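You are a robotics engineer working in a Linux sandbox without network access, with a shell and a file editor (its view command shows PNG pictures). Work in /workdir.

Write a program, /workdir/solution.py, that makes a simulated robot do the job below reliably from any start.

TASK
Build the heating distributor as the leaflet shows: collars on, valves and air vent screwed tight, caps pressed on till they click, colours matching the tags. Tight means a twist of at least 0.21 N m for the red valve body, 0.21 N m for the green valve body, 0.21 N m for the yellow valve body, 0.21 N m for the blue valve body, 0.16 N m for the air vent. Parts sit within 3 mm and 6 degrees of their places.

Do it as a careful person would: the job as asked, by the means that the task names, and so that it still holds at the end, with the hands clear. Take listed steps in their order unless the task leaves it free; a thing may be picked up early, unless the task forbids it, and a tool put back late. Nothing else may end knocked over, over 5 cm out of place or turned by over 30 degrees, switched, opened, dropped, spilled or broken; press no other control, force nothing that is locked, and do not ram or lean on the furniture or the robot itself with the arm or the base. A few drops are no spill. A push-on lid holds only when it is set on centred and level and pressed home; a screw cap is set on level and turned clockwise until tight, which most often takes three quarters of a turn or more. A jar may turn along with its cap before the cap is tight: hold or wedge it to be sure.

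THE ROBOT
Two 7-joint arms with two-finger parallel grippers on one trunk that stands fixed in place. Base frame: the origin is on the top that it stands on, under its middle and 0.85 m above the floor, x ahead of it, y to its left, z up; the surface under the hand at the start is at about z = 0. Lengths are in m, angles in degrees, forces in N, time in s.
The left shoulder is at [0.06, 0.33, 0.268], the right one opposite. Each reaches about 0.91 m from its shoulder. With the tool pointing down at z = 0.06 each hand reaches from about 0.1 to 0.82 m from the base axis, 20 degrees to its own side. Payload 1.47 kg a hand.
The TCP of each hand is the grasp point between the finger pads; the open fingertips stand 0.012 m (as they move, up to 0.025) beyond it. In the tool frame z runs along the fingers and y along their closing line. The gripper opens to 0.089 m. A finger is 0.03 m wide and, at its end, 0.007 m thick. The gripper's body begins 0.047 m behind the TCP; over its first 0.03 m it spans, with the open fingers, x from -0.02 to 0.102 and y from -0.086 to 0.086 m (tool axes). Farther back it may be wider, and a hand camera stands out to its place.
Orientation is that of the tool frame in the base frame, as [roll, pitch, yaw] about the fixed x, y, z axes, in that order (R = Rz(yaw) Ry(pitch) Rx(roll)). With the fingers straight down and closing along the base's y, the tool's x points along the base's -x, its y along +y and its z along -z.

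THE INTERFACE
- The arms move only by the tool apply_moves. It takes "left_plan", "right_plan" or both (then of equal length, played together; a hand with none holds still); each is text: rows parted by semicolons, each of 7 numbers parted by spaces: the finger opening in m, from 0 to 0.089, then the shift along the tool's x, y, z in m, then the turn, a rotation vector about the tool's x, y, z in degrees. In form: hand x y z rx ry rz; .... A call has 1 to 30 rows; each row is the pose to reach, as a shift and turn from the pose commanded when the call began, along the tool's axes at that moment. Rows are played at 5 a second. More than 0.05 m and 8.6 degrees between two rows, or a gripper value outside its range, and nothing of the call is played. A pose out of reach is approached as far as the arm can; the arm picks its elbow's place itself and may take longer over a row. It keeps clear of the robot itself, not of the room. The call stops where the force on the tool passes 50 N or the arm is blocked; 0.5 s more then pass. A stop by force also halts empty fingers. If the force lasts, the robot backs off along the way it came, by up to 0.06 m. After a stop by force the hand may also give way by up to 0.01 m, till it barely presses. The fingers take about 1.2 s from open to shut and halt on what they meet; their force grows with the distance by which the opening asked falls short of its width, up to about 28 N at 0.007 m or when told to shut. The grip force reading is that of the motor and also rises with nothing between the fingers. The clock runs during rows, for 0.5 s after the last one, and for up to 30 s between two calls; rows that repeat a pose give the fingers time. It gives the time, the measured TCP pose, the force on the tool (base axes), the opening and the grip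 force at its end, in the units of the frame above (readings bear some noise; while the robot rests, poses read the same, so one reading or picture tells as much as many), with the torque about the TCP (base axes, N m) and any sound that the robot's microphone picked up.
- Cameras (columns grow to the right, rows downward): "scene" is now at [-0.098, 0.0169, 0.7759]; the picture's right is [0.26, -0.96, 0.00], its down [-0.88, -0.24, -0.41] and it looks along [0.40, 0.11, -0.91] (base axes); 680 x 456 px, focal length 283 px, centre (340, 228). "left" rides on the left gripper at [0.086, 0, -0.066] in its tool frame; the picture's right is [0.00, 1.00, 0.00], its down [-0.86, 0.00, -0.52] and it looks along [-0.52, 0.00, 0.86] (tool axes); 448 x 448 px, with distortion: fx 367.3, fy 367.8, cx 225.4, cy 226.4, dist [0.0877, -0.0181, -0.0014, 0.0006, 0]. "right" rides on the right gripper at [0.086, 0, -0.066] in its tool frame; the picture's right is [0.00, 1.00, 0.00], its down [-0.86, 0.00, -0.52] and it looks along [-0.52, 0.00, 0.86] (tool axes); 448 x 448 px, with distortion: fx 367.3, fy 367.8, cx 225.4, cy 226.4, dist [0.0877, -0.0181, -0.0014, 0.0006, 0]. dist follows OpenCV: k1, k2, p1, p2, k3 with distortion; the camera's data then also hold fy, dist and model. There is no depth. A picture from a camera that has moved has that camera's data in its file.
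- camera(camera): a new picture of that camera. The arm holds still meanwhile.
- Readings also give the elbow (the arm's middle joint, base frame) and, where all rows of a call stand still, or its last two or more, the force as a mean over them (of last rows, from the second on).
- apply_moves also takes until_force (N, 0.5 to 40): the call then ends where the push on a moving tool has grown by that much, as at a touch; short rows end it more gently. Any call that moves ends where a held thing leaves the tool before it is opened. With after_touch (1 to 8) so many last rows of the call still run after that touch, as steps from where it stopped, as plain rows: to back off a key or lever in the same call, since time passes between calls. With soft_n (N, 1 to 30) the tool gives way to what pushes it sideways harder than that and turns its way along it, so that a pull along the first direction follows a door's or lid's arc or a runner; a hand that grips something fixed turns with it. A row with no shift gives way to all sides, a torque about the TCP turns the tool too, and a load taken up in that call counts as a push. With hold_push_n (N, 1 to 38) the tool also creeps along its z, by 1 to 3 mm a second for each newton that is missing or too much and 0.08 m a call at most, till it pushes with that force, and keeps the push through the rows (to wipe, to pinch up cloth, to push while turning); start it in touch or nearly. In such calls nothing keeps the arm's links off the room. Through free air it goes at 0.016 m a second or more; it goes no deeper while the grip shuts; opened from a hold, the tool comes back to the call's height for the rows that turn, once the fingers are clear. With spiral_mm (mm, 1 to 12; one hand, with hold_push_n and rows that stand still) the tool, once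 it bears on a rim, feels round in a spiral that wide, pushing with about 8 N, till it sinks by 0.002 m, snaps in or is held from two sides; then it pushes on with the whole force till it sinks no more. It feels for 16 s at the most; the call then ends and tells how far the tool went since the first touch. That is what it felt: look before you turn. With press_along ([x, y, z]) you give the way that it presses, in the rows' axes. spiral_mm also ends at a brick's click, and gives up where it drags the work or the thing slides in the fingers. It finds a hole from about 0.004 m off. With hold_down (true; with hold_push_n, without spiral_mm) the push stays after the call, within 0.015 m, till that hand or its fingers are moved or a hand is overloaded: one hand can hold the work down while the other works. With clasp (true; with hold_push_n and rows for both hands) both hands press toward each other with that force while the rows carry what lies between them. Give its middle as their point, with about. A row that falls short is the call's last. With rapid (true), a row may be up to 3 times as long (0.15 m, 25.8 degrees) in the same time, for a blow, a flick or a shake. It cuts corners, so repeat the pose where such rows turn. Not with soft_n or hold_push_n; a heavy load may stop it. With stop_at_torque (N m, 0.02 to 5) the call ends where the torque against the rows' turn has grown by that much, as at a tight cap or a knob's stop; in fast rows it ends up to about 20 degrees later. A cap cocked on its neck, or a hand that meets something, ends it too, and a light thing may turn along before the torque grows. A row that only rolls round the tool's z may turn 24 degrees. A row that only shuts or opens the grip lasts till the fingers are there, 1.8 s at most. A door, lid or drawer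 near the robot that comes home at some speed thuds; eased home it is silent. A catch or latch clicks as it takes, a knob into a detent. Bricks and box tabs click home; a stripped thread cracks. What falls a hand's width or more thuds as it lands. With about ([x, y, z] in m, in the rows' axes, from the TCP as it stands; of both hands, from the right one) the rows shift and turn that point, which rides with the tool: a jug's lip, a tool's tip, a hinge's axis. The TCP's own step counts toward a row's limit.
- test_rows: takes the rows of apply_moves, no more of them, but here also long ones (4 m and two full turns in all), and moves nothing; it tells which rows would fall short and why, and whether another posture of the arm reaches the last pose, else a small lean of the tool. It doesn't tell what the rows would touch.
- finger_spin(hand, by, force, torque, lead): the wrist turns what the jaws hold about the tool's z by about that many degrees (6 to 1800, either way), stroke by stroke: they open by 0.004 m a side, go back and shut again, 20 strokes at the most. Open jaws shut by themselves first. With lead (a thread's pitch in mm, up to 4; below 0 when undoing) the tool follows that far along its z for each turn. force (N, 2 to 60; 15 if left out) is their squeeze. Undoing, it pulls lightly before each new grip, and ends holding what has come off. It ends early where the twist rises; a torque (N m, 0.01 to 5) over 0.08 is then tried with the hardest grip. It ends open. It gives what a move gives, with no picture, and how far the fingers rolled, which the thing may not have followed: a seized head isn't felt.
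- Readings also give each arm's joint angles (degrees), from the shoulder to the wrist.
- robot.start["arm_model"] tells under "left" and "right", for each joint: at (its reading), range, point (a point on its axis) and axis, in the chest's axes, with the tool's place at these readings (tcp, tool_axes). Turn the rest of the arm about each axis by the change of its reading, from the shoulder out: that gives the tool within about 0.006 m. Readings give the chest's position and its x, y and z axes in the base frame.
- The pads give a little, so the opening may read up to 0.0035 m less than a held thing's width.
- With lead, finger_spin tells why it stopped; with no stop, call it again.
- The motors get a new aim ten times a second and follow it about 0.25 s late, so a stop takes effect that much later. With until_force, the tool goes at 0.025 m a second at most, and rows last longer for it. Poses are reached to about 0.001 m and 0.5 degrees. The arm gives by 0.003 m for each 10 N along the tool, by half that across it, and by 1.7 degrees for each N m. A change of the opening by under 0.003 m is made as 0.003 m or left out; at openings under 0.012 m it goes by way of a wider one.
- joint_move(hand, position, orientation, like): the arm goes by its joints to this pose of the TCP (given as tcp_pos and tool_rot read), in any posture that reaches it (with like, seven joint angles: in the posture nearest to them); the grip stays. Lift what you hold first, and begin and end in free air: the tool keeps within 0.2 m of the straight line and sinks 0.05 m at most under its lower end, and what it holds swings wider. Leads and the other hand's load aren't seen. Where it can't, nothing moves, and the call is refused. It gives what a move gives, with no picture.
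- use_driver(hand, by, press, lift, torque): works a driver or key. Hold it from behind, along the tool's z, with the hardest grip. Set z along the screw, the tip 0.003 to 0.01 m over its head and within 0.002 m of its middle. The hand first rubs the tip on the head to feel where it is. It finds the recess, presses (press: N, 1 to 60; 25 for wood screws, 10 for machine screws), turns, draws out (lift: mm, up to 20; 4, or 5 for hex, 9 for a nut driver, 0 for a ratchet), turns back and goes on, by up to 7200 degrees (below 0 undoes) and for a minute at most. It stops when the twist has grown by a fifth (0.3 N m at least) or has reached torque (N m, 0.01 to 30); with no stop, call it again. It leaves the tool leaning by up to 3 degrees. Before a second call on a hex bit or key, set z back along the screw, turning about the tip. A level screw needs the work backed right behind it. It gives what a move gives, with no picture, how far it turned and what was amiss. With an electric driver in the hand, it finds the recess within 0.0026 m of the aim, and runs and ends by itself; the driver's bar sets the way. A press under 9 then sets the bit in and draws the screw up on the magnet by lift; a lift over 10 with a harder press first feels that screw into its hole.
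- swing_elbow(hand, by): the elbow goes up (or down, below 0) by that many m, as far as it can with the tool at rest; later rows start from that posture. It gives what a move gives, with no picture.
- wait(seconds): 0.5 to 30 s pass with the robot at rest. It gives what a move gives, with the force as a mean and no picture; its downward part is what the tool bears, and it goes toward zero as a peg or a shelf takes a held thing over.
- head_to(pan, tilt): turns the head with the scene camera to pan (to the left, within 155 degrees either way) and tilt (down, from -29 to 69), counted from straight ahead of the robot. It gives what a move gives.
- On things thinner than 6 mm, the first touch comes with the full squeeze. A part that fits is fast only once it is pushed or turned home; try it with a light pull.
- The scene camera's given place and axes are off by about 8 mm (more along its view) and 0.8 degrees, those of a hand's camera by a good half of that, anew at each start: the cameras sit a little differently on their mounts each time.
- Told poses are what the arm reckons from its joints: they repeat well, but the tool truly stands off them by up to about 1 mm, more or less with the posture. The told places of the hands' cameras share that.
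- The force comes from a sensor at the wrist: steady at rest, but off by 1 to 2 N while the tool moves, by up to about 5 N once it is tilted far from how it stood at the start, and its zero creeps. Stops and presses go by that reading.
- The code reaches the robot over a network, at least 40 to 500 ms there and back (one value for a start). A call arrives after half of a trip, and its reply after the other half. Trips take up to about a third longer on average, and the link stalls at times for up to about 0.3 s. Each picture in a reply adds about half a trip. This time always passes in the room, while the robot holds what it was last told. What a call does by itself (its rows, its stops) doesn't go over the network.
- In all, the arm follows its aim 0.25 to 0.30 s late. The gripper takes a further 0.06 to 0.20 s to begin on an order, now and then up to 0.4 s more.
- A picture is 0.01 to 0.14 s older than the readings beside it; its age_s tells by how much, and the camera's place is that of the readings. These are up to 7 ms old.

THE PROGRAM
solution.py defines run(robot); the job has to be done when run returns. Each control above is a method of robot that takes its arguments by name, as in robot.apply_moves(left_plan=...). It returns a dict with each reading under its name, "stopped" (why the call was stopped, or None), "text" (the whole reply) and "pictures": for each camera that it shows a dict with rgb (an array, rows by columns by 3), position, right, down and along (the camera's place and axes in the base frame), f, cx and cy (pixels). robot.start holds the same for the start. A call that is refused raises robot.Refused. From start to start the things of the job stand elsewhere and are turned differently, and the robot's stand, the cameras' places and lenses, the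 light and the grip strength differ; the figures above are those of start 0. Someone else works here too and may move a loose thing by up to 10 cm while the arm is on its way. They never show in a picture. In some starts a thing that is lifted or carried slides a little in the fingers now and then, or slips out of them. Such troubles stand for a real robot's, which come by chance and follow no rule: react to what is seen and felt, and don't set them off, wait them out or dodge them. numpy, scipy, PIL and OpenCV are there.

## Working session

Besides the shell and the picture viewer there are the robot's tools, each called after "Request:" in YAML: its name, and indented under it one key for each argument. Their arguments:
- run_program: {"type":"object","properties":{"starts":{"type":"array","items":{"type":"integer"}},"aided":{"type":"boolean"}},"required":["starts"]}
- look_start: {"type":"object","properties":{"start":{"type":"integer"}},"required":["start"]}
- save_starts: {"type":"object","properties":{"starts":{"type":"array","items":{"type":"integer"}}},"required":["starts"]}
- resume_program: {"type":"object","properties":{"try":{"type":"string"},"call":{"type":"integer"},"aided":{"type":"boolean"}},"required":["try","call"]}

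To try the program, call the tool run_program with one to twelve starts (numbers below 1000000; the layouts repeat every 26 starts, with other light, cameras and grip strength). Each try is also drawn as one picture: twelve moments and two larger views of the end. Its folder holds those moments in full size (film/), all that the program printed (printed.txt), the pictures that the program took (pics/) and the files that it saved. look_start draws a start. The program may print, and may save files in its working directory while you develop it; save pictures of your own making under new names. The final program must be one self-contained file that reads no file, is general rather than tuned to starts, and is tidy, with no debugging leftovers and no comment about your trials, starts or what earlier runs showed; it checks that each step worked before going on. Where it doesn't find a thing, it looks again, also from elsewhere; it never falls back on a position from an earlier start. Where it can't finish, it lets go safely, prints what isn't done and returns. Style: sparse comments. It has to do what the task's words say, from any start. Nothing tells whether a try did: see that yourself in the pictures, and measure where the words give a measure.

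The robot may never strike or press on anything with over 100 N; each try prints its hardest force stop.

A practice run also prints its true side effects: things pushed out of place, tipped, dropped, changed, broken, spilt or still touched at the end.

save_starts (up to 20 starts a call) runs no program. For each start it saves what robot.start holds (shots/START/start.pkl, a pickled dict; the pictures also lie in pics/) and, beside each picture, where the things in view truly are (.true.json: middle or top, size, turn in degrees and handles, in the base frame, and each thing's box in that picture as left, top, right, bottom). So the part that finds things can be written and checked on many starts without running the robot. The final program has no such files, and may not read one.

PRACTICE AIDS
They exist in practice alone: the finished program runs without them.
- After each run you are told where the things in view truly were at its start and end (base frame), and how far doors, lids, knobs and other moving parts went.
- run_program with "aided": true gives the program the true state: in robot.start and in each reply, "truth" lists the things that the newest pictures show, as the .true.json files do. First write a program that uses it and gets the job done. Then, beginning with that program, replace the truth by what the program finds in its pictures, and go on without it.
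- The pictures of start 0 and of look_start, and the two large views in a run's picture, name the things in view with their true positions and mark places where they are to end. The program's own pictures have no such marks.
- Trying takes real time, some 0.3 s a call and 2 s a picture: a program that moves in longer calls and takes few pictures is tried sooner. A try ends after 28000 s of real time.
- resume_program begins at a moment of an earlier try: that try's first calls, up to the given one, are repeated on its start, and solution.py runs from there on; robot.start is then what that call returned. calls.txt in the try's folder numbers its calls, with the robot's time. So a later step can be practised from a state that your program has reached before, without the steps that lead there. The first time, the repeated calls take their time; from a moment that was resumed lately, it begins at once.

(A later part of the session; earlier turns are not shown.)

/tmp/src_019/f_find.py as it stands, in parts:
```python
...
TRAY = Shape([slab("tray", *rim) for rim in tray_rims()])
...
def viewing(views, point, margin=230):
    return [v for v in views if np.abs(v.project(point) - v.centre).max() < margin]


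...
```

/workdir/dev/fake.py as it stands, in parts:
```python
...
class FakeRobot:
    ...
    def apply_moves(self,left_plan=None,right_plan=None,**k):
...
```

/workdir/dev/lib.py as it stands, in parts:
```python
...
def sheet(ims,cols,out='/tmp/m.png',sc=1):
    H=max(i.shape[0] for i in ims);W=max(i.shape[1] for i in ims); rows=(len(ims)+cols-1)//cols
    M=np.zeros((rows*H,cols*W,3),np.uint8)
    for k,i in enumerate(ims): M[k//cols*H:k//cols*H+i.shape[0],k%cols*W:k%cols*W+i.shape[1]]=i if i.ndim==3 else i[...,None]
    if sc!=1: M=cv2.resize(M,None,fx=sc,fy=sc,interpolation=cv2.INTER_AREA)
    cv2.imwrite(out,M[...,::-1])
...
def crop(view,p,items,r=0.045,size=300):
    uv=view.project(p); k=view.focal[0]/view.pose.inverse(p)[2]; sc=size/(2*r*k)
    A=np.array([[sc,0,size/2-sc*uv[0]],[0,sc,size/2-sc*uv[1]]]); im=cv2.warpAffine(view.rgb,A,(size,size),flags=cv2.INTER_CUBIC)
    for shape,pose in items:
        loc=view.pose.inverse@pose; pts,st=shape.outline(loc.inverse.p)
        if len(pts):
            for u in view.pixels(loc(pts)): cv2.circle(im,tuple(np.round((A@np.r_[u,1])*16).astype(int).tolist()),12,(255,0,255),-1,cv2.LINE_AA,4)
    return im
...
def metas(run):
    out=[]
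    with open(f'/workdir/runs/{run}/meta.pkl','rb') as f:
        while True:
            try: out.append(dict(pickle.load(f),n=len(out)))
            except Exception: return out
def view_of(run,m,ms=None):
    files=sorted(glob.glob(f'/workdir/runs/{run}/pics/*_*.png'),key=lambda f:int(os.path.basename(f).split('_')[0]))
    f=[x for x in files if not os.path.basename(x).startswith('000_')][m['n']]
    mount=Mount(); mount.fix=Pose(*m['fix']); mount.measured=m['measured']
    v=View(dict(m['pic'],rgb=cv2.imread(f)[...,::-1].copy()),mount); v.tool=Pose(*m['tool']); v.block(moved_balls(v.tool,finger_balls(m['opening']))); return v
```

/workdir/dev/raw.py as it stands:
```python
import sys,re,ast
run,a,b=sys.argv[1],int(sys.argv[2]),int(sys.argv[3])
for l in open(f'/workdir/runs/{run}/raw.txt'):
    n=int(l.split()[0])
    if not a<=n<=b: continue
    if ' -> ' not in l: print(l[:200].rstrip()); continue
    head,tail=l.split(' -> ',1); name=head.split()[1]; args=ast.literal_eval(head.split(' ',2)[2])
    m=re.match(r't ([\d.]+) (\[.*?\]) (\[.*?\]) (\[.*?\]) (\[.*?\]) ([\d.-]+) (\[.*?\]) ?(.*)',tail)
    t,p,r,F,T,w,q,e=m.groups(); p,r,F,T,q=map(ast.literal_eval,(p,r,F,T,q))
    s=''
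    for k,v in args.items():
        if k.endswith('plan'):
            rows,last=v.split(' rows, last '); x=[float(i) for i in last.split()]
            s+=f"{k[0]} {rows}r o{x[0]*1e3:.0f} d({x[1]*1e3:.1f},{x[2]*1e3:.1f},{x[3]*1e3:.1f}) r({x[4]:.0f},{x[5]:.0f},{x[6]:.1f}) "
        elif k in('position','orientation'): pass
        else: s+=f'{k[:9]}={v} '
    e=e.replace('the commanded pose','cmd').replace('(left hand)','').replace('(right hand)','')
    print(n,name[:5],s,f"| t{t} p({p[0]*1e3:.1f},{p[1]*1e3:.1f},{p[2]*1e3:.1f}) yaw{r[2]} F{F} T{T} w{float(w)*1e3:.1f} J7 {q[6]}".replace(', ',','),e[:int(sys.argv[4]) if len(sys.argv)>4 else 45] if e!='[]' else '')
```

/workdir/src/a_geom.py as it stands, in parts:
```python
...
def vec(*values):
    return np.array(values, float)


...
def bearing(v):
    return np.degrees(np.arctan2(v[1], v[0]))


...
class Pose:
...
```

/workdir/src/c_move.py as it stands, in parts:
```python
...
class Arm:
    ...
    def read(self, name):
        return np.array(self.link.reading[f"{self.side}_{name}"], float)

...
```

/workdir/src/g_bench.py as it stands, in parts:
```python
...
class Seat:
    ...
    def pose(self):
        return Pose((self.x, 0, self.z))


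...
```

Request:
run_program:
  starts: [54,64,46,26]

```text
start 54: the program ran to its end; ended at 1249 s after 675 calls; force stops 0; side effects: none; picture: runs/022_start54/film.png
truly, at the start (base frame, m): distributor bar middle [0.295, -0.17, 0.044], turned -92.0 degrees; seal collar middle [0.222, 0.309, 0.009], turned 10.0 degrees; seal collar middle [0.243, 0.225, 0.009], turned -93.0 degrees; seal collar middle [0.337, 0.169, 0.009], turned 16.0 degrees; seal collar middle [0.204, 0.071, 0.009], turned 52.0 degrees; red valve body middle [0.334, 0.222, 0.018], turned 179.0 degrees; red valve cap middle [0.223, -0.371, 0.017], turned 21.0 degrees; green valve body middle [0.327, 0.288, 0.028], turned -93.0 degrees; green valve cap middle [0.334, -0.439, 0.017], turned 135.0 degrees; yellow valve body middle [0.341, 0.105, 0.018], turned 53.0 degrees; yellow valve cap middle [0.303, -0.565, 0.017], turned 143.0 degrees; blue valve body middle [0.26, 0.086, 0.018], turned 110.0 degrees; blue valve cap middle [0.231, -0.567, 0.017], turned 178.0 degrees; air vent middle [0.315, -0.501, 0.019], turned 107.0 degrees; noodle pot middle [0.58, -0.135, 0.151], turned -90.0 degrees; leaflet middle [0.265, -0.885, 0.133], turned -91.0 degrees
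truly, at the end (base frame, m): distributor bar middle [0.296, -0.172, 0.044], turned -92.0 degrees; seal collar middle [0.295, -0.194, 0.071], turned 98.0 degrees; seal collar middle [0.297, -0.135, 0.071], turned 99.0 degrees; seal collar middle [0.293, -0.251, 0.071], turned 29.0 degrees; red valve body middle [0.299, -0.077, 0.099], turned 37.0 degrees; red valve cap middle [0.299, -0.077, 0.123], turned 36.0 degrees; green valve body middle [0.297, -0.135, 0.099], turned -115.0 degrees; green valve cap middle [0.297, -0.135, 0.123], turned -167.0 degrees; yellow valve body middle [0.295, -0.193, 0.099], turned 29.0 degrees; yellow valve cap middle [0.295, -0.193, 0.123], turned -158.0 degrees; blue valve body middle [0.293, -0.251, 0.099], turned 14.0 degrees; blue valve cap middle [0.293, -0.251, 0.123], turned -142.0 degrees; air vent middle [0.292, -0.303, 0.094], turned -117.0 degrees; small blue tray middle [0.269, -0.496, 0.006], turned -89.0 degrees; kitchen scale tare button middle [0.454, -0.54, 0.019], slid to -0.0 (shut 0.0, open 0.002); leaflet middle [0.265, -0.885, 0.133], turned -91.0 degrees
truly, parts that move: lid lock handle turns from 0 (shut) to 90 (open) degrees: 0 at the start, 0 to 0 on the way, 0 at the end; rice cooker cancel button slides from 0 (shut) to 3 (open) mm: -0 at the start, -0 to -0 on the way, -0 at the end; camping stove knob turns from 0 (shut) to 150 (open) degrees: 0 at the start, 0 to 0 on the way, 0 at the end; canister lever turns from 0 (shut) to 45 (open) degrees: 0 at the start, 0 to 0 on the way, 0 at the end; rice cooker cook button slides from 0 (shut) to 3 (open) mm: -0 at the start, -0 to -0 on the way, -0 at the end; canister cover turns from 0 (shut) to 88 (open) degrees: -0 at the start, -0 to -0 on the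 way, -0 at the end; rice cooker lid turns from 0 (shut) to 92 (open) degrees: -0 at the start, -0 to -0 on the way, -0 at the end; kitchen scale tare button slides from 0 (shut) to 2 (open) mm: -0 at the start, -0 to -0 on the way, -0 at the end
The distributor is built.

start 64: the program ran to its end; ended at 2436 s after 1141 calls; force stops 0; side effects: none; picture: runs/022_start64/film.png
truly, at the start (base frame, m): distributor bar middle [0.271, 0.075, 0.044], turned -1.0 degrees; seal collar middle [0.381, 0.511, 0.01], turned 3.0 degrees; seal collar middle [0.227, 0.517, 0.009], turned -164.0 degrees; seal collar middle [0.234, 0.296, 0.009], turned -114.0 degrees; red valve body middle [0.361, 0.447, 0.018], turned 31.0 degrees; red valve cap middle [0.318, -0.309, 0.017], turned 133.0 degrees; green valve body middle [0.309, 0.497, 0.018], turned -133.0 degrees; green valve cap middle [0.256, -0.393, 0.017], turned 90.0 degrees; yellow valve body middle [0.286, 0.352, 0.018], turned -135.0 degrees; yellow valve cap middle [0.205, -0.28, 0.017], turned -77.0 degrees; blue valve cap middle [0.256, -0.193, 0.017], turned -132.0 degrees; air vent middle [0.213, -0.337, 0.019], turned 123.0 degrees; canister lever middle [0.429, -0.063, 0.062], turned to 0.0 degrees (shut 0.0, open 45.0); camping stove knob middle [0.435, -0.12, 0.05], turned to 0.0 degrees (shut 0.0, open 150.0); noodle pot middle [0.58, 0.065, 0.151], turned -90.0 degrees; canister cover middle [0.598, -0.12, 0.083], turned to -0.0 degrees (shut 0.0, open 88.0)
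truly, at the end (base frame, m): distributor bar middle [0.192, 0.023, 0.044], turned -10.0 degrees; seal collar middle [0.475, 0.221, 0.016], turned -42.0 degrees; seal collar middle [0.211, 0.019, 0.071], turned -170.0 degrees; seal collar middle [0.154, 0.029, 0.071], turned -171.0 degrees; seal collar middle [0.097, 0.04, 0.071], turned -124.0 degrees; red valve cap middle [0.318, -0.309, 0.017], turned 133.0 degrees; green valve body middle [0.176, 0.139, 0.014], turned -141.0 degrees; green valve cap middle [0.256, -0.393, 0.017], turned 90.0 degrees; yellow valve body middle [0.115, 0.143, 0.014], turned -171.0 degrees; yellow valve cap middle [0.205, -0.28, 0.017], turned -77.0 degrees; blue valve body middle [0.21, 0.232, 0.014], turned 58.0 degrees; blue valve cap middle [0.256, -0.193, 0.017], turned -132.0 degrees; air vent middle [0.213, -0.337, 0.019], turned 123.0 degrees; leaflet middle [0.296, -0.682, 0.133], turned -90.0 degrees; rice cooker cancel button middle [0.49, 0.451, 0.075], slid to -0.0 (shut 0.0, open 0.003); noodle block middle [0.52, -0.53, 0.041], turned -80.0 degrees
truly, parts that move: canister lever turns from 0 (shut) to 45 (open) degrees: 0 at the start, 0 to 0 on the way, 0 at the end; camping stove knob turns from 0 (shut) to 150 (open) degrees: 0 at the start, 0 to 0 on the way, 0 at the end; canister cover turns from 0 (shut) to 88 (open) degrees: -0 at the start, -0 to -0 on the way, -0 at the end; rice cooker cancel button slides from 0 (shut) to 3 (open) mm: -0 at the start, -0 to -0 on the way, -0 at the end; kitchen scale tare button slides from 0 (shut) to 2 (open) mm: -0 at the start, -0 to -0 on the way, -0 at the end; rice cooker cook button slides from 0 (shut) to 3 (open) mm: -0 at the start, -0 to -0 on the way,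 -0 at the end; lid lock handle turns from 0 (shut) to 90 (open) degrees: 0 at the start, 0 to 0 on the way, 0 at the end; rice cooker lid turns from 0 (shut) to 92 (open) degrees: -0 at the start, -0 to -0 on the way, -0 at the end
the left arm was stopped on its way; trying again
Not done: collar, red valve, green valve, yellow valve, blue valve, air vent, red cap, green cap, yellow cap, blue cap

start 46: the program ran to its end; ended at 1169 s after 613 calls; force stops 0; side effects: none; picture: runs/022_start46/film.png
truly, at the start (base frame, m): distributor bar middle [0.238, -0.153, 0.044], turned -101.0 degrees; seal collar middle [0.224, 0.303, 0.009], turned 82.0 degrees; seal collar middle [0.277, 0.254, 0.009], turned 132.0 degrees; seal collar middle [0.224, 0.173, 0.009], turned 124.0 degrees; seal collar middle [0.247, 0.105, 0.009], turned -91.0 degrees; red valve body middle [0.305, 0.154, 0.018], turned 56.0 degrees; green valve body middle [0.337, 0.324, 0.018], turned 78.0 degrees; green valve cap middle [0.341, -0.377, 0.017], turned -124.0 degrees; yellow valve body middle [0.353, 0.123, 0.018], turned 57.0 degrees; yellow valve cap middle [0.268, -0.558, 0.017], turned -105.0 degrees; blue valve body middle [0.36, 0.227, 0.018], turned -3.0 degrees; blue valve cap middle [0.319, -0.451, 0.017], turned -82.0 degrees; air vent middle [0.34, -0.526, 0.019], turned 170.0 degrees; noodle pot middle [0.58, -0.135, 0.151], turned -90.0 degrees; camping stove middle [0.58, -0.185, 0.054], turned -90.0 degrees; lid lock handle middle [0.647, 0.215, 0.248], turned to 0.0 degrees (shut 0.0, open 90.0)
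truly, at the end (base frame, m): distributor bar middle [0.237, -0.152, 0.044], turned -102.0 degrees; seal collar middle [0.221, -0.228, 0.071], turned 158.0 degrees; seal collar middle [0.258, -0.059, 0.071], turned 149.0 degrees; seal collar middle [0.233, -0.172, 0.071], turned -159.0 degrees; red valve body middle [0.257, -0.059, 0.099], turned -103.0 degrees; red valve cap middle [0.257, -0.059, 0.123], turned -170.0 degrees; green valve body middle [0.245, -0.116, 0.099], turned 39.0 degrees; green valve cap middle [0.245, -0.116, 0.123], turned -91.0 degrees; yellow valve body middle [0.233, -0.172, 0.099], turned -105.0 degrees; yellow valve cap middle [0.233, -0.172, 0.123], turned -57.0 degrees; blue valve body middle [0.221, -0.229, 0.099], turned 15.0 degrees; blue valve cap middle [0.221, -0.229, 0.123], turned -34.0 degrees; air vent middle [0.21, -0.28, 0.094], turned -95.0 degrees; small blue tray middle [0.286, -0.49, 0.006], turned -93.0 degrees; kitchen scale tare button middle [0.454, -0.54, 0.019], slid to -0.0 (shut 0.0, open 0.002); leaflet middle [0.281, -0.869, 0.133], turned -90.0 degrees
truly, parts that move: lid lock handle turns from 0 (shut) to 90 (open) degrees: 0 at the start, 0 to 0 on the way, 0 at the end; rice cooker cancel button slides from 0 (shut) to 3 (open) mm: -0 at the start, -0 to -0 on the way, -0 at the end; rice cooker lid turns from 0 (shut) to 92 (open) degrees: -0 at the start, -0 to -0 on the way, -0 at the end; camping stove knob turns from 0 (shut) to 150 (open) degrees: 0 at the start, 0 to 0 on the way, 0 at the end; kitchen scale tare button slides from 0 (shut) to 2 (open) mm: -0 at the start, -0 to -0 on the way, -0 at the end; canister lever turns from 0 (shut) to 45 (open) degrees: 0 at the start, 0 to 0 on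 the way, 0 at the end; rice cooker cook button slides from 0 (shut) to 3 (open) mm: -0 at the start, -0 to -0 on the way, -0 at the end; canister cover turns from 0 (shut) to 88 (open) degrees: -0 at the start, -0 to -0 on the way, -0 at the end
there is no room for the fingers at the collar; trying again
the yellow valve was not gripped; trying again
The distributor is built.

start 26: the program ran to its end; ended at 1261 s after 614 calls; force stops 0; side effects: none; picture: runs/022_start26/film.png
truly, at the start (base frame, m): distributor bar middle [0.233, 0.108, 0.044], turned -160.0 degrees; seal collar middle [0.289, 0.531, 0.009], turned -1.0 degrees; seal collar middle [0.202, 0.518, 0.009], turned -36.0 degrees; seal collar middle [0.257, 0.365, 0.009], turned 5.0 degrees; red valve body middle [0.28, 0.473, 0.018], turned -5.0 degrees; red valve cap middle [0.34, -0.233, 0.017], turned 133.0 degrees; green valve body middle [0.292, 0.592, 0.018], turned 85.0 degrees; green valve cap middle [0.243, -0.149, 0.017], turned -142.0 degrees; yellow valve body middle [0.311, 0.389, 0.028], turned -91.0 degrees; yellow valve cap middle [0.351, -0.113, 0.017], turned 166.0 degrees; blue valve cap middle [0.343, -0.331, 0.017], turned 173.0 degrees; air vent middle [0.305, -0.175, 0.019], turned 176.0 degrees; canister lever middle [0.429, 0.037, 0.062], turned to 0.0 degrees (shut 0.0, open 45.0); camping stove knob middle [0.435, -0.02, 0.05], turned to 0.0 degrees (shut 0.0, open 150.0); canister cover middle [0.598, -0.02, 0.083], turned to -0.0 degrees (shut 0.0, open 88.0); noodle pot middle [0.58, 0.165, 0.151], turned -90.0 degrees
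truly, at the end (base frame, m): distributor bar middle [0.233, 0.107, 0.044], turned -160.0 degrees; seal collar middle [0.16, 0.08, 0.071], turned -144.0 degrees; red valve body middle [0.322, 0.141, 0.099], turned 106.0 degrees; red valve cap middle [0.322, 0.141, 0.123], turned 153.0 degrees; green valve body middle [0.268, 0.12, 0.099], turned -146.0 degrees; green valve cap middle [0.268, 0.12, 0.123], turned -139.0 degrees; yellow valve body middle [0.214, 0.1, 0.099], turned -131.0 degrees; yellow valve cap middle [0.214, 0.1, 0.123], turned -173.0 degrees; blue valve body middle [0.159, 0.08, 0.099], turned 76.0 degrees; blue valve cap middle [0.159, 0.08, 0.123], turned 44.0 degrees; air vent middle [0.111, 0.062, 0.094], turned -162.0 degrees; leaflet middle [0.281, -0.586, 0.133], turned -93.0 degrees; rice cooker cancel button middle [0.49, 0.551, 0.075], slid to -0.0 (shut 0.0, open 0.003); rice cooker cook button middle [0.49, 0.479, 0.075], slid to -0.0 (shut 0.0, open 0.003); lid lock handle middle [0.647, 0.515, 0.248], turned to 0.0 degrees (shut 0.0, open 90.0); small grey tray middle [0.273, 0.491, 0.006], turned -91.0 degrees
truly, parts that move: canister lever turns from 0 (shut) to 45 (open) degrees: 0 at the start, 0 to 0 on the way, 0 at the end; camping stove knob turns from 0 (shut) to 150 (open) degrees: 0 at the start, 0 to 0 on the way, 0 at the end; canister cover turns from 0 (shut) to 88 (open) degrees: -0 at the start, -0 to -0 on the way, -0 at the end; rice cooker cancel button slides from 0 (shut) to 3 (open) mm: -0 at the start, -0 to -0 on the way, -0 at the end; rice cooker cook button slides from 0 (shut) to 3 (open) mm: -0 at the start, -0 to -0 on the way, -0 at the end; lid lock handle turns from 0 (shut) to 90 (open) degrees: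 0 at the start, 0 to 0 on the way, 0 at the end; kitchen scale tare button slides from 0 (shut) to 2 (open) mm: -0 at the start, -0 to -0 on the way, -0 at the end; rice cooker lid turns from 0 (shut) to 92 (open) degrees: -0 at the start, -0 to -0 on the way, -0 at the end
there is no room for the fingers at the collar; trying again
the left hand was stopped as it rose; trying again
The distributor is built.
```

```bash
cd /workdir; cat dev/sum.py | head -30; python3 dev/sum.py 022 | cut -c1-220 | head -80
```

```text
"""short summary of runs: sum.py NNN"""
import sys,glob,re
for d in sorted(glob.glob(f'/workdir/runs/{sys.argv[1]}_*')):
    L=open(d+'/log.txt').read().splitlines()
    t=[l for l in L if l.startswith('t ')]
    print('==',d.split('/')[-1], t[-1] if t else '', '|', open(d+'/printed.txt').read().strip().splitlines()[-1:])
    for l in L:
        if 'TROUBLE' in l or 'LEANT' in l or ('HEARD' in l and 'snap' not in l) or l.startswith(('survey','tags')): print('  ',l[:150])
    ins={}
    for l in L:
        if 'inspect' in l:
            w=l.split(); s=w[-7]; ins.setdefault(s,[]).append(float(w[-3] if s=='collar' else w[-5]))
    print('   inspect min',{k:min(v) for k,v in ins.items()},'slips',sum('SLIP' in l for l in L),'set_on',sum('set_on' in l for l in L),'puts',sum('   put' in l for l in L),
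          'twists',[re.findall(r'([-\d.]+)\]',l)[0] for l in L if 'twists' in l], 'held min', min([max(map(float,re.findall(r'\(([\d.]+), \[',l))) for l in L if '   held' in l],default=0))
== 022_start26 t 1217.2 call 592 [2, 2, 2, 2, 2, 2, 2, 2, 2, 2, 2, 2, 0] | ['The distributor is built.']
   survey 0.8 [0.228 0.104 0.   ] -160.0 [array([0.269, 0.488, 0.   ]), array([ 0.288, -0.203,  0.   ])]
   tags ['red', 'green', 'yellow', 'blue'] 1.45
   TROUBLE there is no room for the fingers at the collar call 78
   TROUBLE the left hand was stopped as it rose call 353
   inspect min {'collar': 0.85, 'valve': 0.7, 'vent': 0.68, 'cap': 0.66} slips 0 set_on 17 puts 9 twists ['0.38', '0.35', '0.64', '0.44', '0.28'] held min 0.64
== 022_start46 t 1129.1 call 591 [2, 2, 2, 2, 2, 2, 2, 2, 2, 0, 2, 2, 2] | ['The distributor is built.']
   survey 0.74 [ 0.246 -0.149  0.   ] -101.0 [array([ 0.294, -0.488,  0.   ]), array([0.285, 0.211, 0.   ])]
   tags ['red', 'green', 'yellow', 'blue'] 1.48
   TROUBLE there is no room for the fingers at the collar call 109
   TROUBLE the yellow valve was not gripped call 332
   inspect min {'collar': 0.99, 'valve': 0.7, 'vent': 0.7, 'cap': 0.58} slips 0 set_on 17 puts 7 twists ['0.48', '0.35', '0.36', '0.41', '0.25'] held min 0.66
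== 022_start54 t 1203.4 call 649 [2, 2, 2, 2, 2, 2, 2, 2, 2, 0, 2, 2, 2] | ['The distributor is built.']
   survey 0.71 [ 0.303 -0.168  0.   ] -92.0 [array([ 0.278, -0.496,  0.   ]), array([0.282, 0.189, 0.   ])]
   tags ['red', 'green', 'yellow', 'blue'] 1.19
   inspect min {'collar': 0.9, 'valve': 0.71, 'vent': 0.69, 'cap': 0.71} slips 0 set_on 38 puts 8 twists ['0.55', '0.53', '0.41', '0.39', '0.26'] held min 0.64
== 022_start64 t 2360.9 call 1108 [2, 2, 2, 0, 0, 0, 0, 0, 0, 0, 0, 0, 0] | ['Not done: collar, red valve, green valve, yellow valve, blue valve, air vent, red cap, green cap, yellow cap, blue cap']
   survey 0.94 [0.274 0.072 0.   ] -0.0 [array([ 0.259, -0.292,  0.   ]), array([0.297, 0.407, 0.   ])]
   tags ['red', 'green', 'yellow', 'blue'] 1.48
      HEARD ['heard: thud'] call 117
   TROUBLE the left arm was stopped on its way call 117
   inspect min {'collar': 0.9} slips 0 set_on 3 puts 1 twists [] held min 0.66
```

View /workdir/runs/022_start64/film.png

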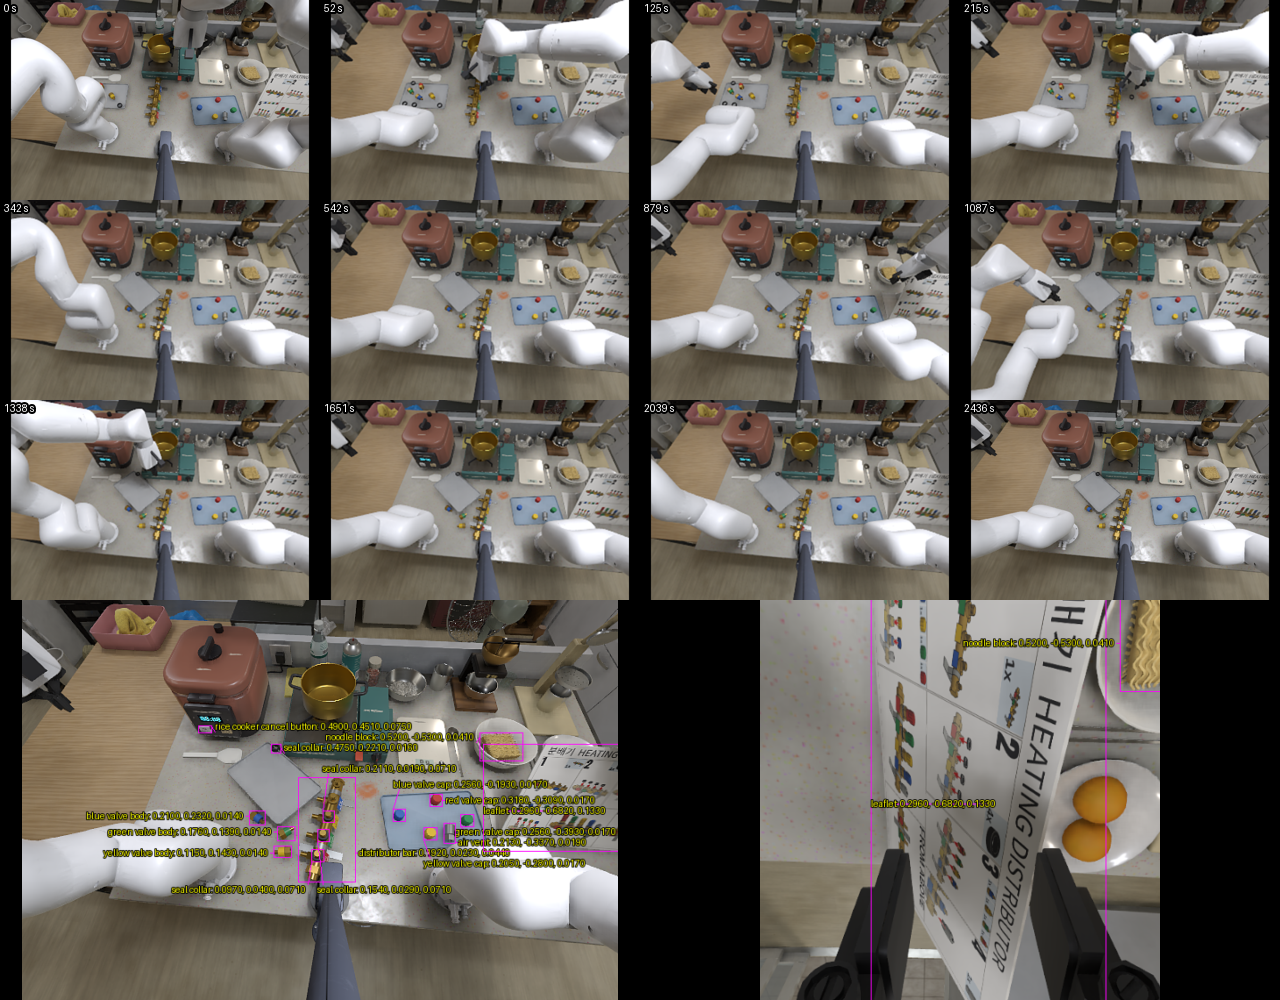

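```bash
cd /workdir; grep -n -v "   bar" runs/022_start64/log.txt | sed -n 5,45p | cut -c1-200; python3 dev/raw.py 022_start64 106 124 100 | cut -c1-330; cat dev/lib.py
```

```text
5:parts [('blue valve', [0.271, 0.431, 0.018], 0.6), ('green valve', [0.31, 0.498, 0.018], 0.6), ('air vent', [0.213, -0.336, 0.019], 0.53), ('collar', [0.225, 0.455, 0.009], 0.48), ('collar', [0.228,
6:t 70.1 call 38 [0, 0, 0, 0, 0, 0, 0, 0, 0, 0, 0, 0, 0]
7:   hover collar [(0.68, [0.4, -1.0, 0.0])]
8:   grasp l l collar [0.234  0.2967 0.009 ] [0. 0. 1.] toll 69 room 2.0 open 0.038 tilt 12 False
9:   held collar [(0.77, [-0.4, -0.7, -0.0, 0.1, 0.0]), (0.77, [-0.5, -0.7, 0.1, 0.1, 0.0])] 
11:   set_on collar x -0.095 aim [0. 0.] at [ 0.2 -0.2 66.1] touched True stud [0.1768 0.0771 0.    ]
13:   inspect collar edge 0.73 paint 1.0 dz 0.2
14:t 119.0 call 54 [2, 0, 0, 0, 0, 0, 0, 0, 0, 0, 0, 0, 0]
15:   hover collar [(0.65, [-0.1, -0.2, 0.0])]
16:   grasp l l collar [0.2274 0.5173 0.009 ] [0. 0. 1.] toll 22 room 2.8 open 0.038 tilt 0 False
17:   held collar [(0.77, [0.0, -0.5, 0.0, 0.3, 0.0]), (0.78, [0.2, -0.5, -0.2, 0.7, 0.0])] 
19:   set_on collar x -0.037 aim [0. 0.] at [ 0.6 -0.4 66.4] touched True stud [0.235  0.0761 0.    ]
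21:   inspect collar edge 0.75 paint 1.0 dz 0.4
22:t 158.1 call 71 [2, 2, 0, 0, 0, 0, 0, 0, 0, 0, 0, 0, 0]
23:   hover collar [(0.74, [-1.0, -0.6, 0.0])]
24:   grasp l l collar [0.2245 0.4547 0.009 ] [0. 0. 1.] toll 133 room 6.3 open 0.021 tilt 40 False
25:   put 0 left at [ 0.32  -0.022  0.005] tool z [ 0.62  0.17 -0.77] cost 28
26:t 200.0 call 84 [2, 2, 0, 0, 0, 0, 0, 0, 0, 0, 0, 0, 0]
27:   hover collar [(0.38, [0.5, 1.0, 0.0])]
28:   grasp r r collar [ 0.3212 -0.0221  0.0051] [0. 0. 1.] toll 0 room 7.0 open 0.045 tilt 0 False
29:   held collar [(0.65, [-0.5, 0.6, 0.0, 0.2, 0.0]), (0.66, [-0.6, 0.6, 0.2, 0.4, 0.0])] 
31:   set_on collar x 0.021 aim [0. 0.] at [ 0.2  0.3 66.2] touched True stud [0.2937 0.0752 0.    ]
33:   inspect collar edge 0.78 paint 0.9 dz 0.6
34:t 244.1 call 106 [2, 2, 2, 0, 0, 0, 0, 0, 0, 0, 0, 0, 0]
35:   hover collar [(0.43, [-0.3, -1.4, -0.0])]
36:   grasp l l collar [0.3804 0.5103 0.009 ] [0. 0. 1.] toll 8 room 5.0 open 0.041 tilt 0 False
37:   HEARD ['heard: thud'] call 117
38:TROUBLE the left arm was stopped on its way call 117
39:t 272.9 call 117 [2, 2, 2, 0, 0, 0, 0, 0, 0, 0, 0, 0, 0]
43:t 336.8 call 146 [2, 2, 2, 0, 0, 0, 0, 0, 0, 0, 0, 0, 0]
46:t 418.2 call 184 [2, 2, 2, 0, 0, 0, 0, 0, 0, 0, 0, 0, 0]
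50:t 517.8 call 226 [2, 2, 2, 0, 0, 0, 0, 0, 0, 0, 0, 0, 0]
54:t 589.5 call 261 [2, 2, 2, 0, 0, 0, 0, 0, 0, 0, 0, 0, 0]
58:t 654.4 call 290 [2, 2, 2, 0, 0, 0, 0, 0, 0, 0, 0, 0, 0]
63:t 728.2 call 326 [2, 2, 2, 0, 0, 0, 0, 0, 0, 0, 0, 0, 0]
68:t 820.5 call 366 [2, 2, 2, 0, 0, 0, 0, 0, 0, 0, 0, 0, 0]
72:t 897.3 call 405 [2, 2, 2, 0, 0, 0, 0, 0, 0, 0, 0, 0, 0]
76:t 971.6 call 438 [2, 2, 2, 0, 0, 0, 0, 0, 0, 0, 0, 0, 0]
81:t 1045.6 call 474 [2, 2, 2, 0, 0, 0, 0, 0, 0, 0, 0, 0, 0]
85:t 1134.1 call 513 [2, 2, 2, 0, 0, 0, 0, 0, 0, 0, 0, 0, 0]
89:t 1202.5 call 550 [2, 2, 2, 0, 0, 0, 0, 0, 0, 0, 0, 0, 0]
106 camer camera=right  | t244.1 p(293.5,73.7,175.2) yaw-175.0 F[0.1,0.3,0.1] T[-0.03,0.01,0.0] w43.2 J7 -124.8 
107 joint hand=right  | t247.7 p(293.6,73.7,360.0) yaw-175.0 F[0.2,0.4,0.3] T[-0.06,0.03,0.01] w43.2 J7 -125.5 
108 joint hand=right  | t250.4 p(304.2,-598.7,362.3) yaw94.2 F[0.1,0.3,0.3] T[-0.04,0.02,0.01] w43.2 J7 -120.2 
109 joint hand=left  | t253.1 p(380.5,511.6,175.3) yaw90.1 F[-0.5,0.0,0.1] T[-0.01,-0.08,0.0] w20.7 J7 75.5 
110 camer camera=left  | t253.1 p(380.5,511.6,175.3) yaw90.1 F[-0.5,0.0,0.1] T[-0.01,-0.08,0.0] w20.7 J7 75.5 
111 apply l 1r o41 d(-1.3,-0.1,10.3) r(-0,-0,0.1)  | t256.7 p(380.2,510.5,164.8) yaw90.1 F[-0.3,0.1,0.0] T[-0.01,-0.04,-0.01] w40.7 J7 75.3 
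112 apply l 16r o41 d(-0.4,0.4,134.4) r(0,0,0.0) until_for=5  | t264.2 p(381.3,510.2,30.4) yaw90.1 F[0.0,-0.3,0.2] T[0.05,-0.02,-0.01] w40.7 J7 51.3 
113 apply l 1r o0 d(0.0,0.0,0.0) r(0,0,0.0)  | t265.6 p(381.2,510.2,30.5) yaw90.1 F[-0.5,-0.4,0.6] T[0.0,0.03,-0.01] w30.8 J7 51.4 
114 apply l 3r o0 d(-0.0,0.0,-59.5) r(0,0,0.0)  | t267.1 p(380.6,510.0,89.9) yaw90.1 F[-0.3,-0.2,-4.3] T[0.17,-0.22,-0.06] w31.3 J7 69.7 
115 apply l 5r o0 d(0.0,0.9,-105.1) r(0,0,0.0)  | t268.8 p(381.7,510.7,196.4) yaw90.1 F[0.5,0.6,-1.8] T[0.14,-0.13,0.03] w31.3 J7 76.8 
116 joint hand=left  | t271.1 p(415.6,249.4,295.5) yaw35.2 F[-0.2,-0.1,-2.3] T[0.01,-0.13,0.04] w29.9 J7 57.6 
117 joint hand=left  | t272.9 p(354.4,80.8,241.8) yaw0.7 F[-0.5,0.0,-0.2] T[-0.01,-0.05,-0.02] w0.0 J7 46.0 ['heard: thud', 'stopped : the held thing left the tool; cmd is now the measured one']
118 joint hand=left  | t274.6 p(330.8,97.5,300.4) yaw-35.0 F[-0.3,0.0,-0.1] T[-0.01,-0.06,-0.01] w0.0 J7 20.8 
119 camer camera=left  | t274.6 p(330.8,97.5,300.4) yaw-35.0 F[-0.3,0.0,-0.1] T[-0.01,-0.06,-0.01] w0.0 J7 20.8 
120 joint hand=left  | t279.7 p(267.2,149.6,300.0) yaw-85.2 F[0.1,-0.1,0.1] T[0.03,0.01,-0.01] w0.0 J7 -47.1 
121 camer camera=left  | t279.7 p(267.2,149.6,300.0) yaw-85.2 F[0.1,-0.1,0.1] T[0.03,0.01,-0.01] w0.0 J7 -47.1 
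122 joint hand=left  | t285.2 p(303.5,599.2,361.8) yaw-14.0 F[-0.2,0.2,-0.1] T[-0.02,-0.02,-0.02] w0.0 J7 -39.3 
123 joint hand=right  | t287.8 p(299.3,-63.4,300.6) yaw175.1 F[0.3,0.5,-0.2] T[-0.04,0.06,0.06] w43.2 J7 -140.7 
124 camer camera=right  | t287.8 p(299.3,-63.4,300.6) yaw175.1 F[0.3,0.5,-0.2] T[-0.04,0.06,0.06] w43.2 J7 -140.7 
import pickle,glob,sys,time,os
PARTS=[f for f in sorted(glob.glob('/workdir/src/*.py'))]
for _f in PARTS: exec(compile(open(_f).read(),_f,'exec'))
def load(run,fixed=False):
    P=pickle.load(open(f'/workdir/runs/{run}/pics.pkl','rb')); M={c:Mount() for c in ('left','right','scene')}; V=[]
    for p in P:
        v=View(p,M[p['cam']]); v.tag,v.cam,v.truth=p['tag'],p['cam'],p.get('truth') or []
        if p['cam']!='scene':
            tool=Pose(*p['tool']) if 'tool' in p else v.told@Pose(CAMERA_AT,np.array([[0,1,0],[-0.8557,0,-0.5174],CAMERA_ALONG]).T).inverse
            v.tool=tool; v.block(moved_balls(tool,finger_balls(p.get('opening',0.089))))
        V.append(v)
    if fixed:
        for c,(p,R,m) in pickle.load(open('/workdir/dev/gt.pkl','rb'))[run]['fix'].items(): M[c].fix,M[c].measured=Pose(p,R),m
    return V,M
def truths(V):
    T={}
    for v in V:
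        for t in v.truth: T[(t['name'],tuple(t['centre']))]=t
    return list(T.values())
def true_bar(V):
    t=[t for t in truths(V) if 'distributor' in t['name']][0]; return Pose(vec(*t['centre'])*vec(1,1,0),turn(Z,t['yaw']))
def overlay(view,items,sc=2,base=None):
    im=cv2.resize(view.rgb if base is None else base,None,fx=sc,fy=sc,interpolation=cv2.INTER_CUBIC).copy()
    for shape,pose in items:
        loc=view.pose.inverse@pose; pts,st=shape.outline(loc.inverse.p)
        if not len(pts): continue
        uv=view.pixels(loc(pts)); ok=view.shows(uv)
        for u in uv[ok]: cv2.circle(im,tuple(np.round(((u+0.5)*sc-0.5)*16).astype(int).tolist()),12,(255,0,255),-1,cv2.LINE_AA,4)
    return im
def sheet(ims,cols,out='/tmp/m.png',sc=1):
    H=max(i.shape[0] for i in ims);W=max(i.shape[1] for i in ims); rows=(len(ims)+cols-1)//cols
    M=np.zeros((rows*H,cols*W,3),np.uint8)
    for k,i in enumerate(ims): M[k//cols*H:k//cols*H+i.shape[0],k%cols*W:k%cols*W+i.shape[1]]=i if i.ndim==3 else i[...,None]
    if sc!=1: M=cv2.resize(M,None,fx=sc,fy=sc,interpolation=cv2.INTER_AREA)
    cv2.imwrite(out,M[...,::-1])
RUNS=['010_start0','010_start13']+[f'011_start{s}' for s in (2,3,5,7,9,11,16,20)]
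def kind_of(name):
    if 'collar' in name: return COLLAR
    if 'air vent' in name: return VENT
    if 'valve body' in name: return VALVES[name.split()[0]]
    if 'valve cap' in name: return CAPS[name.split()[0]]
def calib(V,M,sel=lambda v:v.tag=='bar'):
    bar=true_bar(V); S=Shape(bar_prisms(COLOURS))
    for cam in ('left','right'):
        vs=[v for v in V if sel(v) and v.cam==cam]
        if len(vs)<3: continue
        place=lambda x:[(v.told@nudge(x[3:])).inverse@Pose(bar.p+(x[0],x[1],0),turn(Z,x[2])@bar.R) for v in vs]
        x=fit(S,vs,place,[.005,.005,2,.004,.004,.008,.4,.4,.4],(8,6,4,3,2,1.5,1,1)); M[cam].fix=nudge(x[3:]); M[cam].measured=True
def crop(view,p,items,r=0.045,size=300):
    uv=view.project(p); k=view.focal[0]/view.pose.inverse(p)[2]; sc=size/(2*r*k)
    A=np.array([[sc,0,size/2-sc*uv[0]],[0,sc,size/2-sc*uv[1]]]); im=cv2.warpAffine(view.rgb,A,(size,size),flags=cv2.INTER_CUBIC)
    for shape,pose in items:
        loc=view.pose.inverse@pose; pts,st=shape.outline(loc.inverse.p)
        if len(pts):
            for u in view.pixels(loc(pts)): cv2.circle(im,tuple(np.round((A@np.r_[u,1])*16).astype(int).tolist()),12,(255,0,255),-1,cv2.LINE_AA,4)
    return im
LOG=open('/dev/null','w'); CALLS=[0]
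KINDS=[COLLAR,VENT,*VALVES.values(),*CAPS.values()]; K={k.name:k for k in KINDS}
def metas(run):
    out=[]
    with open(f'/workdir/runs/{run}/meta.pkl','rb') as f:
        while True:
            try: out.append(dict(pickle.load(f),n=len(out)))
            except Exception: return out
def view_of(run,m,ms=None):
    files=sorted(glob.glob(f'/workdir/runs/{run}/pics/*_*.png'),key=lambda f:int(os.path.basename(f).split('_')[0]))
    f=[x for x in files if not os.path.basename(x).startswith('000_')][m['n']]
    mount=Mount(); mount.fix=Pose(*m['fix']); mount.measured=m['measured']
    v=View(dict(m['pic'],rgb=cv2.imread(f)[...,::-1].copy()),mount); v.tool=Pose(*m['tool']); v.block(moved_balls(v.tool,finger_balls(m['opening']))); return v
```

```bash
cd /workdir; cat > /tmp/a.py <<'E'
exec(open('/workdir/dev/lib.py').read())
run='022_start64'; M=metas(run); ims=[]
P=vec(0.3805,0.5105,0.009)
for m in M:
    if m['call']>110: break
    v=view_of(run,m)
    if viewing([v],P,200):
        items=[]
        print(m['call'],m['cam'],np.round(v.pose.p,2),[ (t[0].round(4),round(bearing(t[1][:,0]),1)) for t in m['trays']])
        ims.append(crop(v,P,[],0.05,400))
        last=v,m
v,m=last
ims.append(crop(v,P,[(TRAY,Pose(*t)) for t in m['trays']],0.05,400))
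sheet(ims,3)
E
python3 /tmp/a.py
```

```text
13 left [0.27 0.34 0.44] []
15 left [0.27 0.56 0.44] []
74 left [0.17 0.52 0.24] [(array([ 0.2544, -0.2917,  0.    ]), np.float64(98.2)), (array([0.2957, 0.4101, 0.    ]), np.float64(92.6))]
110 left [0.38 0.6  0.24] [(array([ 0.2544, -0.2917,  0.    ]), np.float64(98.2)), (array([0.2957, 0.4101, 0.    ]), np.float64(92.6))]
```

View /tmp/m.png

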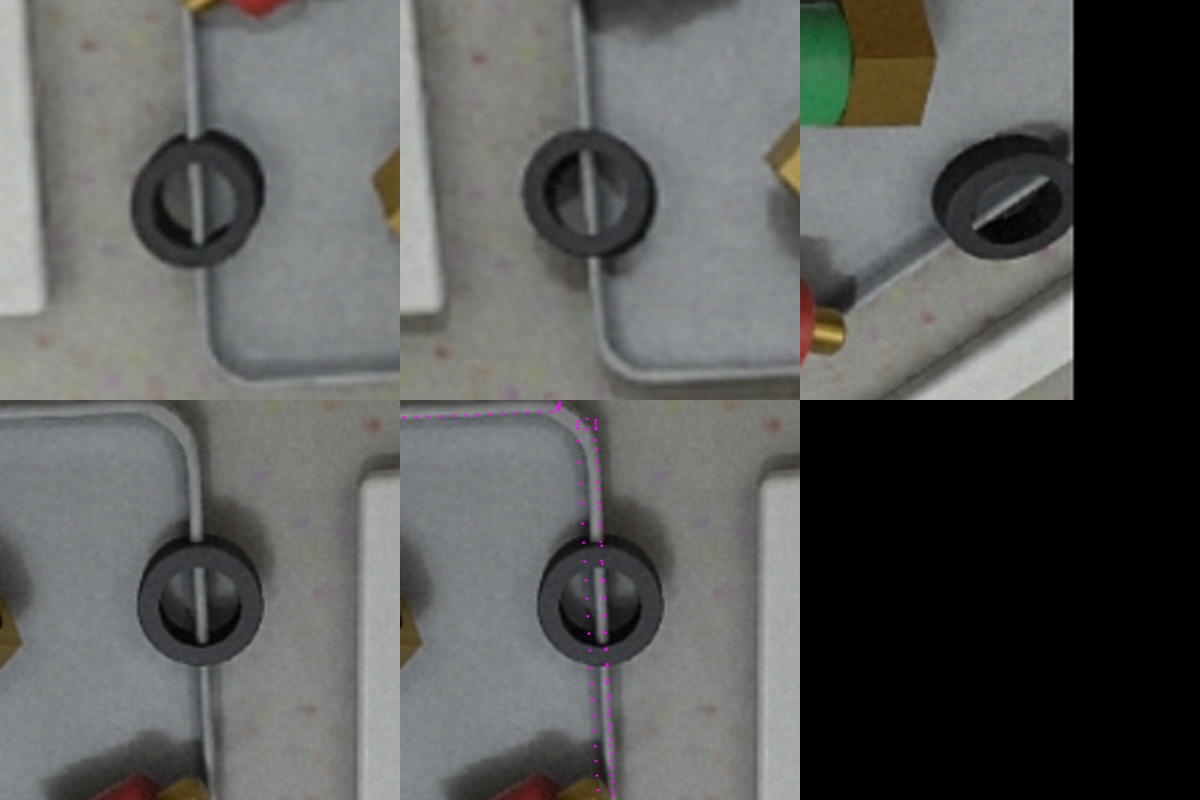

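```bash
cd /workdir; grep -n "^11[2-4]" runs/022_start64/calls.txt | cut -c1-160; cp solution.py /tmp/sol_022.py; cat > solution.py <<'E'
import numpy as np
def run(robot):
    def show(t,r): print(t,np.round(np.array(r['left_tcp_pos'])*1e3,1),r['left_tool_rot'],r['left_contact_force'],r['left_ft_torque'],r['left_opening'],r['stopped'],[l for l in r['text'].splitlines() if l.startswith('heard')])
    show('start',robot.start)
    show('down',robot.apply_moves(left_plan="0 0 0 0.001 0 0 0;0 0 0 0.002 0 0 0"))
    for i in range(7):
        show(i,robot.apply_moves(left_plan="0 0 0 0 -2.5 0 0;0 0 0 0 -5 0 0",about=[0,-0.0225,0.025]))
        if i%2==0: robot.camera(camera='left')
    a=np.radians(35)
    for i in range(3):
        d=-0.006*np.array([0,-np.sin(a),np.cos(a)])
        show('up',robot.apply_moves(left_plan=f"0 0 {d[1]} {d[2]} 0 0 0"))
    robot.camera(camera='left'); robot.camera(camera='scene')
E
```

```text
112:112 264.2 s apply_moves
113:113 265.6 s apply_moves
114:114 267.1 s apply_moves
1120:1120 2394.3 s camera
1121:1121 2399.5 s joint_move
1122:1122 2402.2 s joint_move
1123:1123 2402.4 s camera
1124:1124 2406.6 s joint_move
1125:1125 2408.3 s joint_move
1126:1126 2408.5 s camera
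1127:1127 2413.3 s joint_move
1128:1128 2415.6 s joint_move
1129:1129 2415.8 s camera
1130:1130 2419.7 s joint_move
1131:1131 2421.9 s joint_move
1132:1132 2422.1 s camera
1133:1133 2426.1 s joint_move
1134:1134 2427.5 s joint_move
1135:1135 2427.9 s camera
1136:1136 2432.1 s joint_move
1137:1137 2432.3 s camera
1138:1138 2436.3 s joint_move
```

Request:
resume_program:
  try: "022_start64"
  call: 113

```text
start 64: the program ran to its end; ended at 280 s after 17 calls; force stops 0; side effects: none; picture: runs/023_start64/film.png
truly, at the start (base frame, m): distributor bar middle [0.271, 0.075, 0.044], turned -1.0 degrees; seal collar middle [0.381, 0.511, 0.01], turned 3.0 degrees; seal collar middle [0.227, 0.517, 0.009], turned -164.0 degrees; seal collar middle [0.234, 0.296, 0.009], turned -114.0 degrees; red valve body middle [0.361, 0.447, 0.018], turned 31.0 degrees; red valve cap middle [0.318, -0.309, 0.017], turned 133.0 degrees; green valve body middle [0.309, 0.497, 0.018], turned -133.0 degrees; green valve cap middle [0.256, -0.393, 0.017], turned 90.0 degrees; yellow valve body middle [0.286, 0.352, 0.018], turned -135.0 degrees; yellow valve cap middle [0.205, -0.28, 0.017], turned -77.0 degrees; blue valve cap middle [0.256, -0.193, 0.017], turned -132.0 degrees; air vent middle [0.213, -0.337, 0.019], turned 123.0 degrees; canister lever middle [0.429, -0.063, 0.062], turned to 0.0 degrees (shut 0.0, open 45.0); camping stove knob middle [0.435, -0.12, 0.05], turned to 0.0 degrees (shut 0.0, open 150.0); noodle pot middle [0.58, 0.065, 0.151], turned -90.0 degrees; canister cover middle [0.598, -0.12, 0.083], turned to -0.0 degrees (shut 0.0, open 88.0)
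truly, at the end (base frame, m): distributor bar middle [0.271, 0.075, 0.044], turned -1.0 degrees; seal collar middle [0.394, 0.51, 0.01], turned 0.0 degrees; seal collar middle [0.293, 0.074, 0.071], turned -160.0 degrees; seal collar middle [0.235, 0.075, 0.071], turned -165.0 degrees; seal collar middle [0.177, 0.076, 0.071], turned -114.0 degrees; red valve body middle [0.372, 0.448, 0.018], turned 31.0 degrees; red valve cap middle [0.318, -0.309, 0.017], turned 133.0 degrees; green valve body middle [0.325, 0.5, 0.018], turned -137.0 degrees; green valve cap middle [0.256, -0.393, 0.017], turned 90.0 degrees; yellow valve body middle [0.293, 0.356, 0.018], turned -139.0 degrees; yellow valve cap middle [0.205, -0.28, 0.017], turned -77.0 degrees; blue valve body middle [0.284, 0.436, 0.018], turned -122.0 degrees; blue valve cap middle [0.256, -0.193, 0.017], turned -132.0 degrees; air vent middle [0.213, -0.337, 0.019], turned 123.0 degrees; rice paddle middle [0.435, 0.438, 0.005], turned -86.0 degrees; small grey tray middle [0.306, 0.412, 0.006], turned -90.0 degrees
truly, parts that move: canister lever turns from 0 (shut) to 45 (open) degrees: 0 at the start, 0 to 0 on the way, 0 at the end; camping stove knob turns from 0 (shut) to 150 (open) degrees: 0 at the start, 0 to 0 on the way, 0 at the end; canister cover turns from 0 (shut) to 88 (open) degrees: -0 at the start, -0 to -0 on the way, -0 at the end; rice cooker cancel button slides from 0 (shut) to 3 (open) mm: -0 at the start, -0 to -0 on the way, -0 at the end; kitchen scale tare button slides from 0 (shut) to 2 (open) mm: -0 at the start, -0 to -0 on the way, -0 at the end; rice cooker cook button slides from 0 (shut) to 3 (open) mm: -0 at the start, -0 to -0 on the way, -0 at the end; lid lock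 handle turns from 0 (shut) to 90 (open) degrees: 0 at the start, 0 to 0 on the way, 0 at the end; rice cooker lid turns from 0 (shut) to 92 (open) degrees: -0 at the start, -0 to -0 on the way, -0 at the end
start [381.3 510.3  30.4] [-179.8, 0.0, 90.1] [-0.5, -0.4, 0.6] [0.0, 0.03, -0.01] 0.0308 None []
down [381.3 510.3  30.4] [-179.8, 0.0, 90.1] [-3.1, -1.4, 7.3] [-0.05, 0.08, -0.03] 0.0308 None []
0 [379.8 510.5  30. ] [175.8, 0.1, 90.0] [1.6, -0.9, 2.6] [-0.06, 0.49, 0.03] 0.0313 None []
1 [377.1 510.7  31.5] [170.9, 0.0, 90.0] [0.5, -1.8, 5.6] [-0.09, 0.64, 0.04] 0.0315 None []
2 [375.  510.7  32.7] [166.1, 0.0, 89.8] [-1.4, -1.5, 11.1] [-0.08, 0.69, -0.06] 0.032 None []
3 [371.3 511.2  38.1] [159.5, 0.2, 90.0] [-0.7, -0.7, 2.1] [0.01, -0.06, -0.01] 0.0 stopped in row 2 (left hand): the held thing left the tool; the commanded pose is now the measured one []
4 [369.1 511.   38.2] [154.3, 0.2, 89.9] [-0.3, 0.0, -0.2] [-0.01, -0.05, -0.03] 0.0 None []
5 [366.4 511.6  39.4] [149.3, 0.4, 89.9] [-0.3, 0.1, -0.1] [-0.02, -0.05, -0.02] 0.0 None []
6 [362.7 511.1  39.4] [144.5, -0.1, 90.0] [-0.3, 0.1, -0.2] [0.0, -0.05, -0.03] 0.0 None []
up [362.9 511.1  45.7] [144.6, 0.0, 89.9] [-0.6, 0.3, -0.3] [-0.04, -0.1, -0.05] 0.0 None []
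up [362.8 511.   51.8] [144.6, 0.0, 89.9] [-0.6, 0.3, -0.4] [-0.03, -0.1, -0.04] 0.0 None []
up [362.9 511.3  57.1] [144.6, 0.0, 89.9] [-0.3, 0.1, -0.5] [-0.02, -0.08, -0.03] 0.0 None []
```

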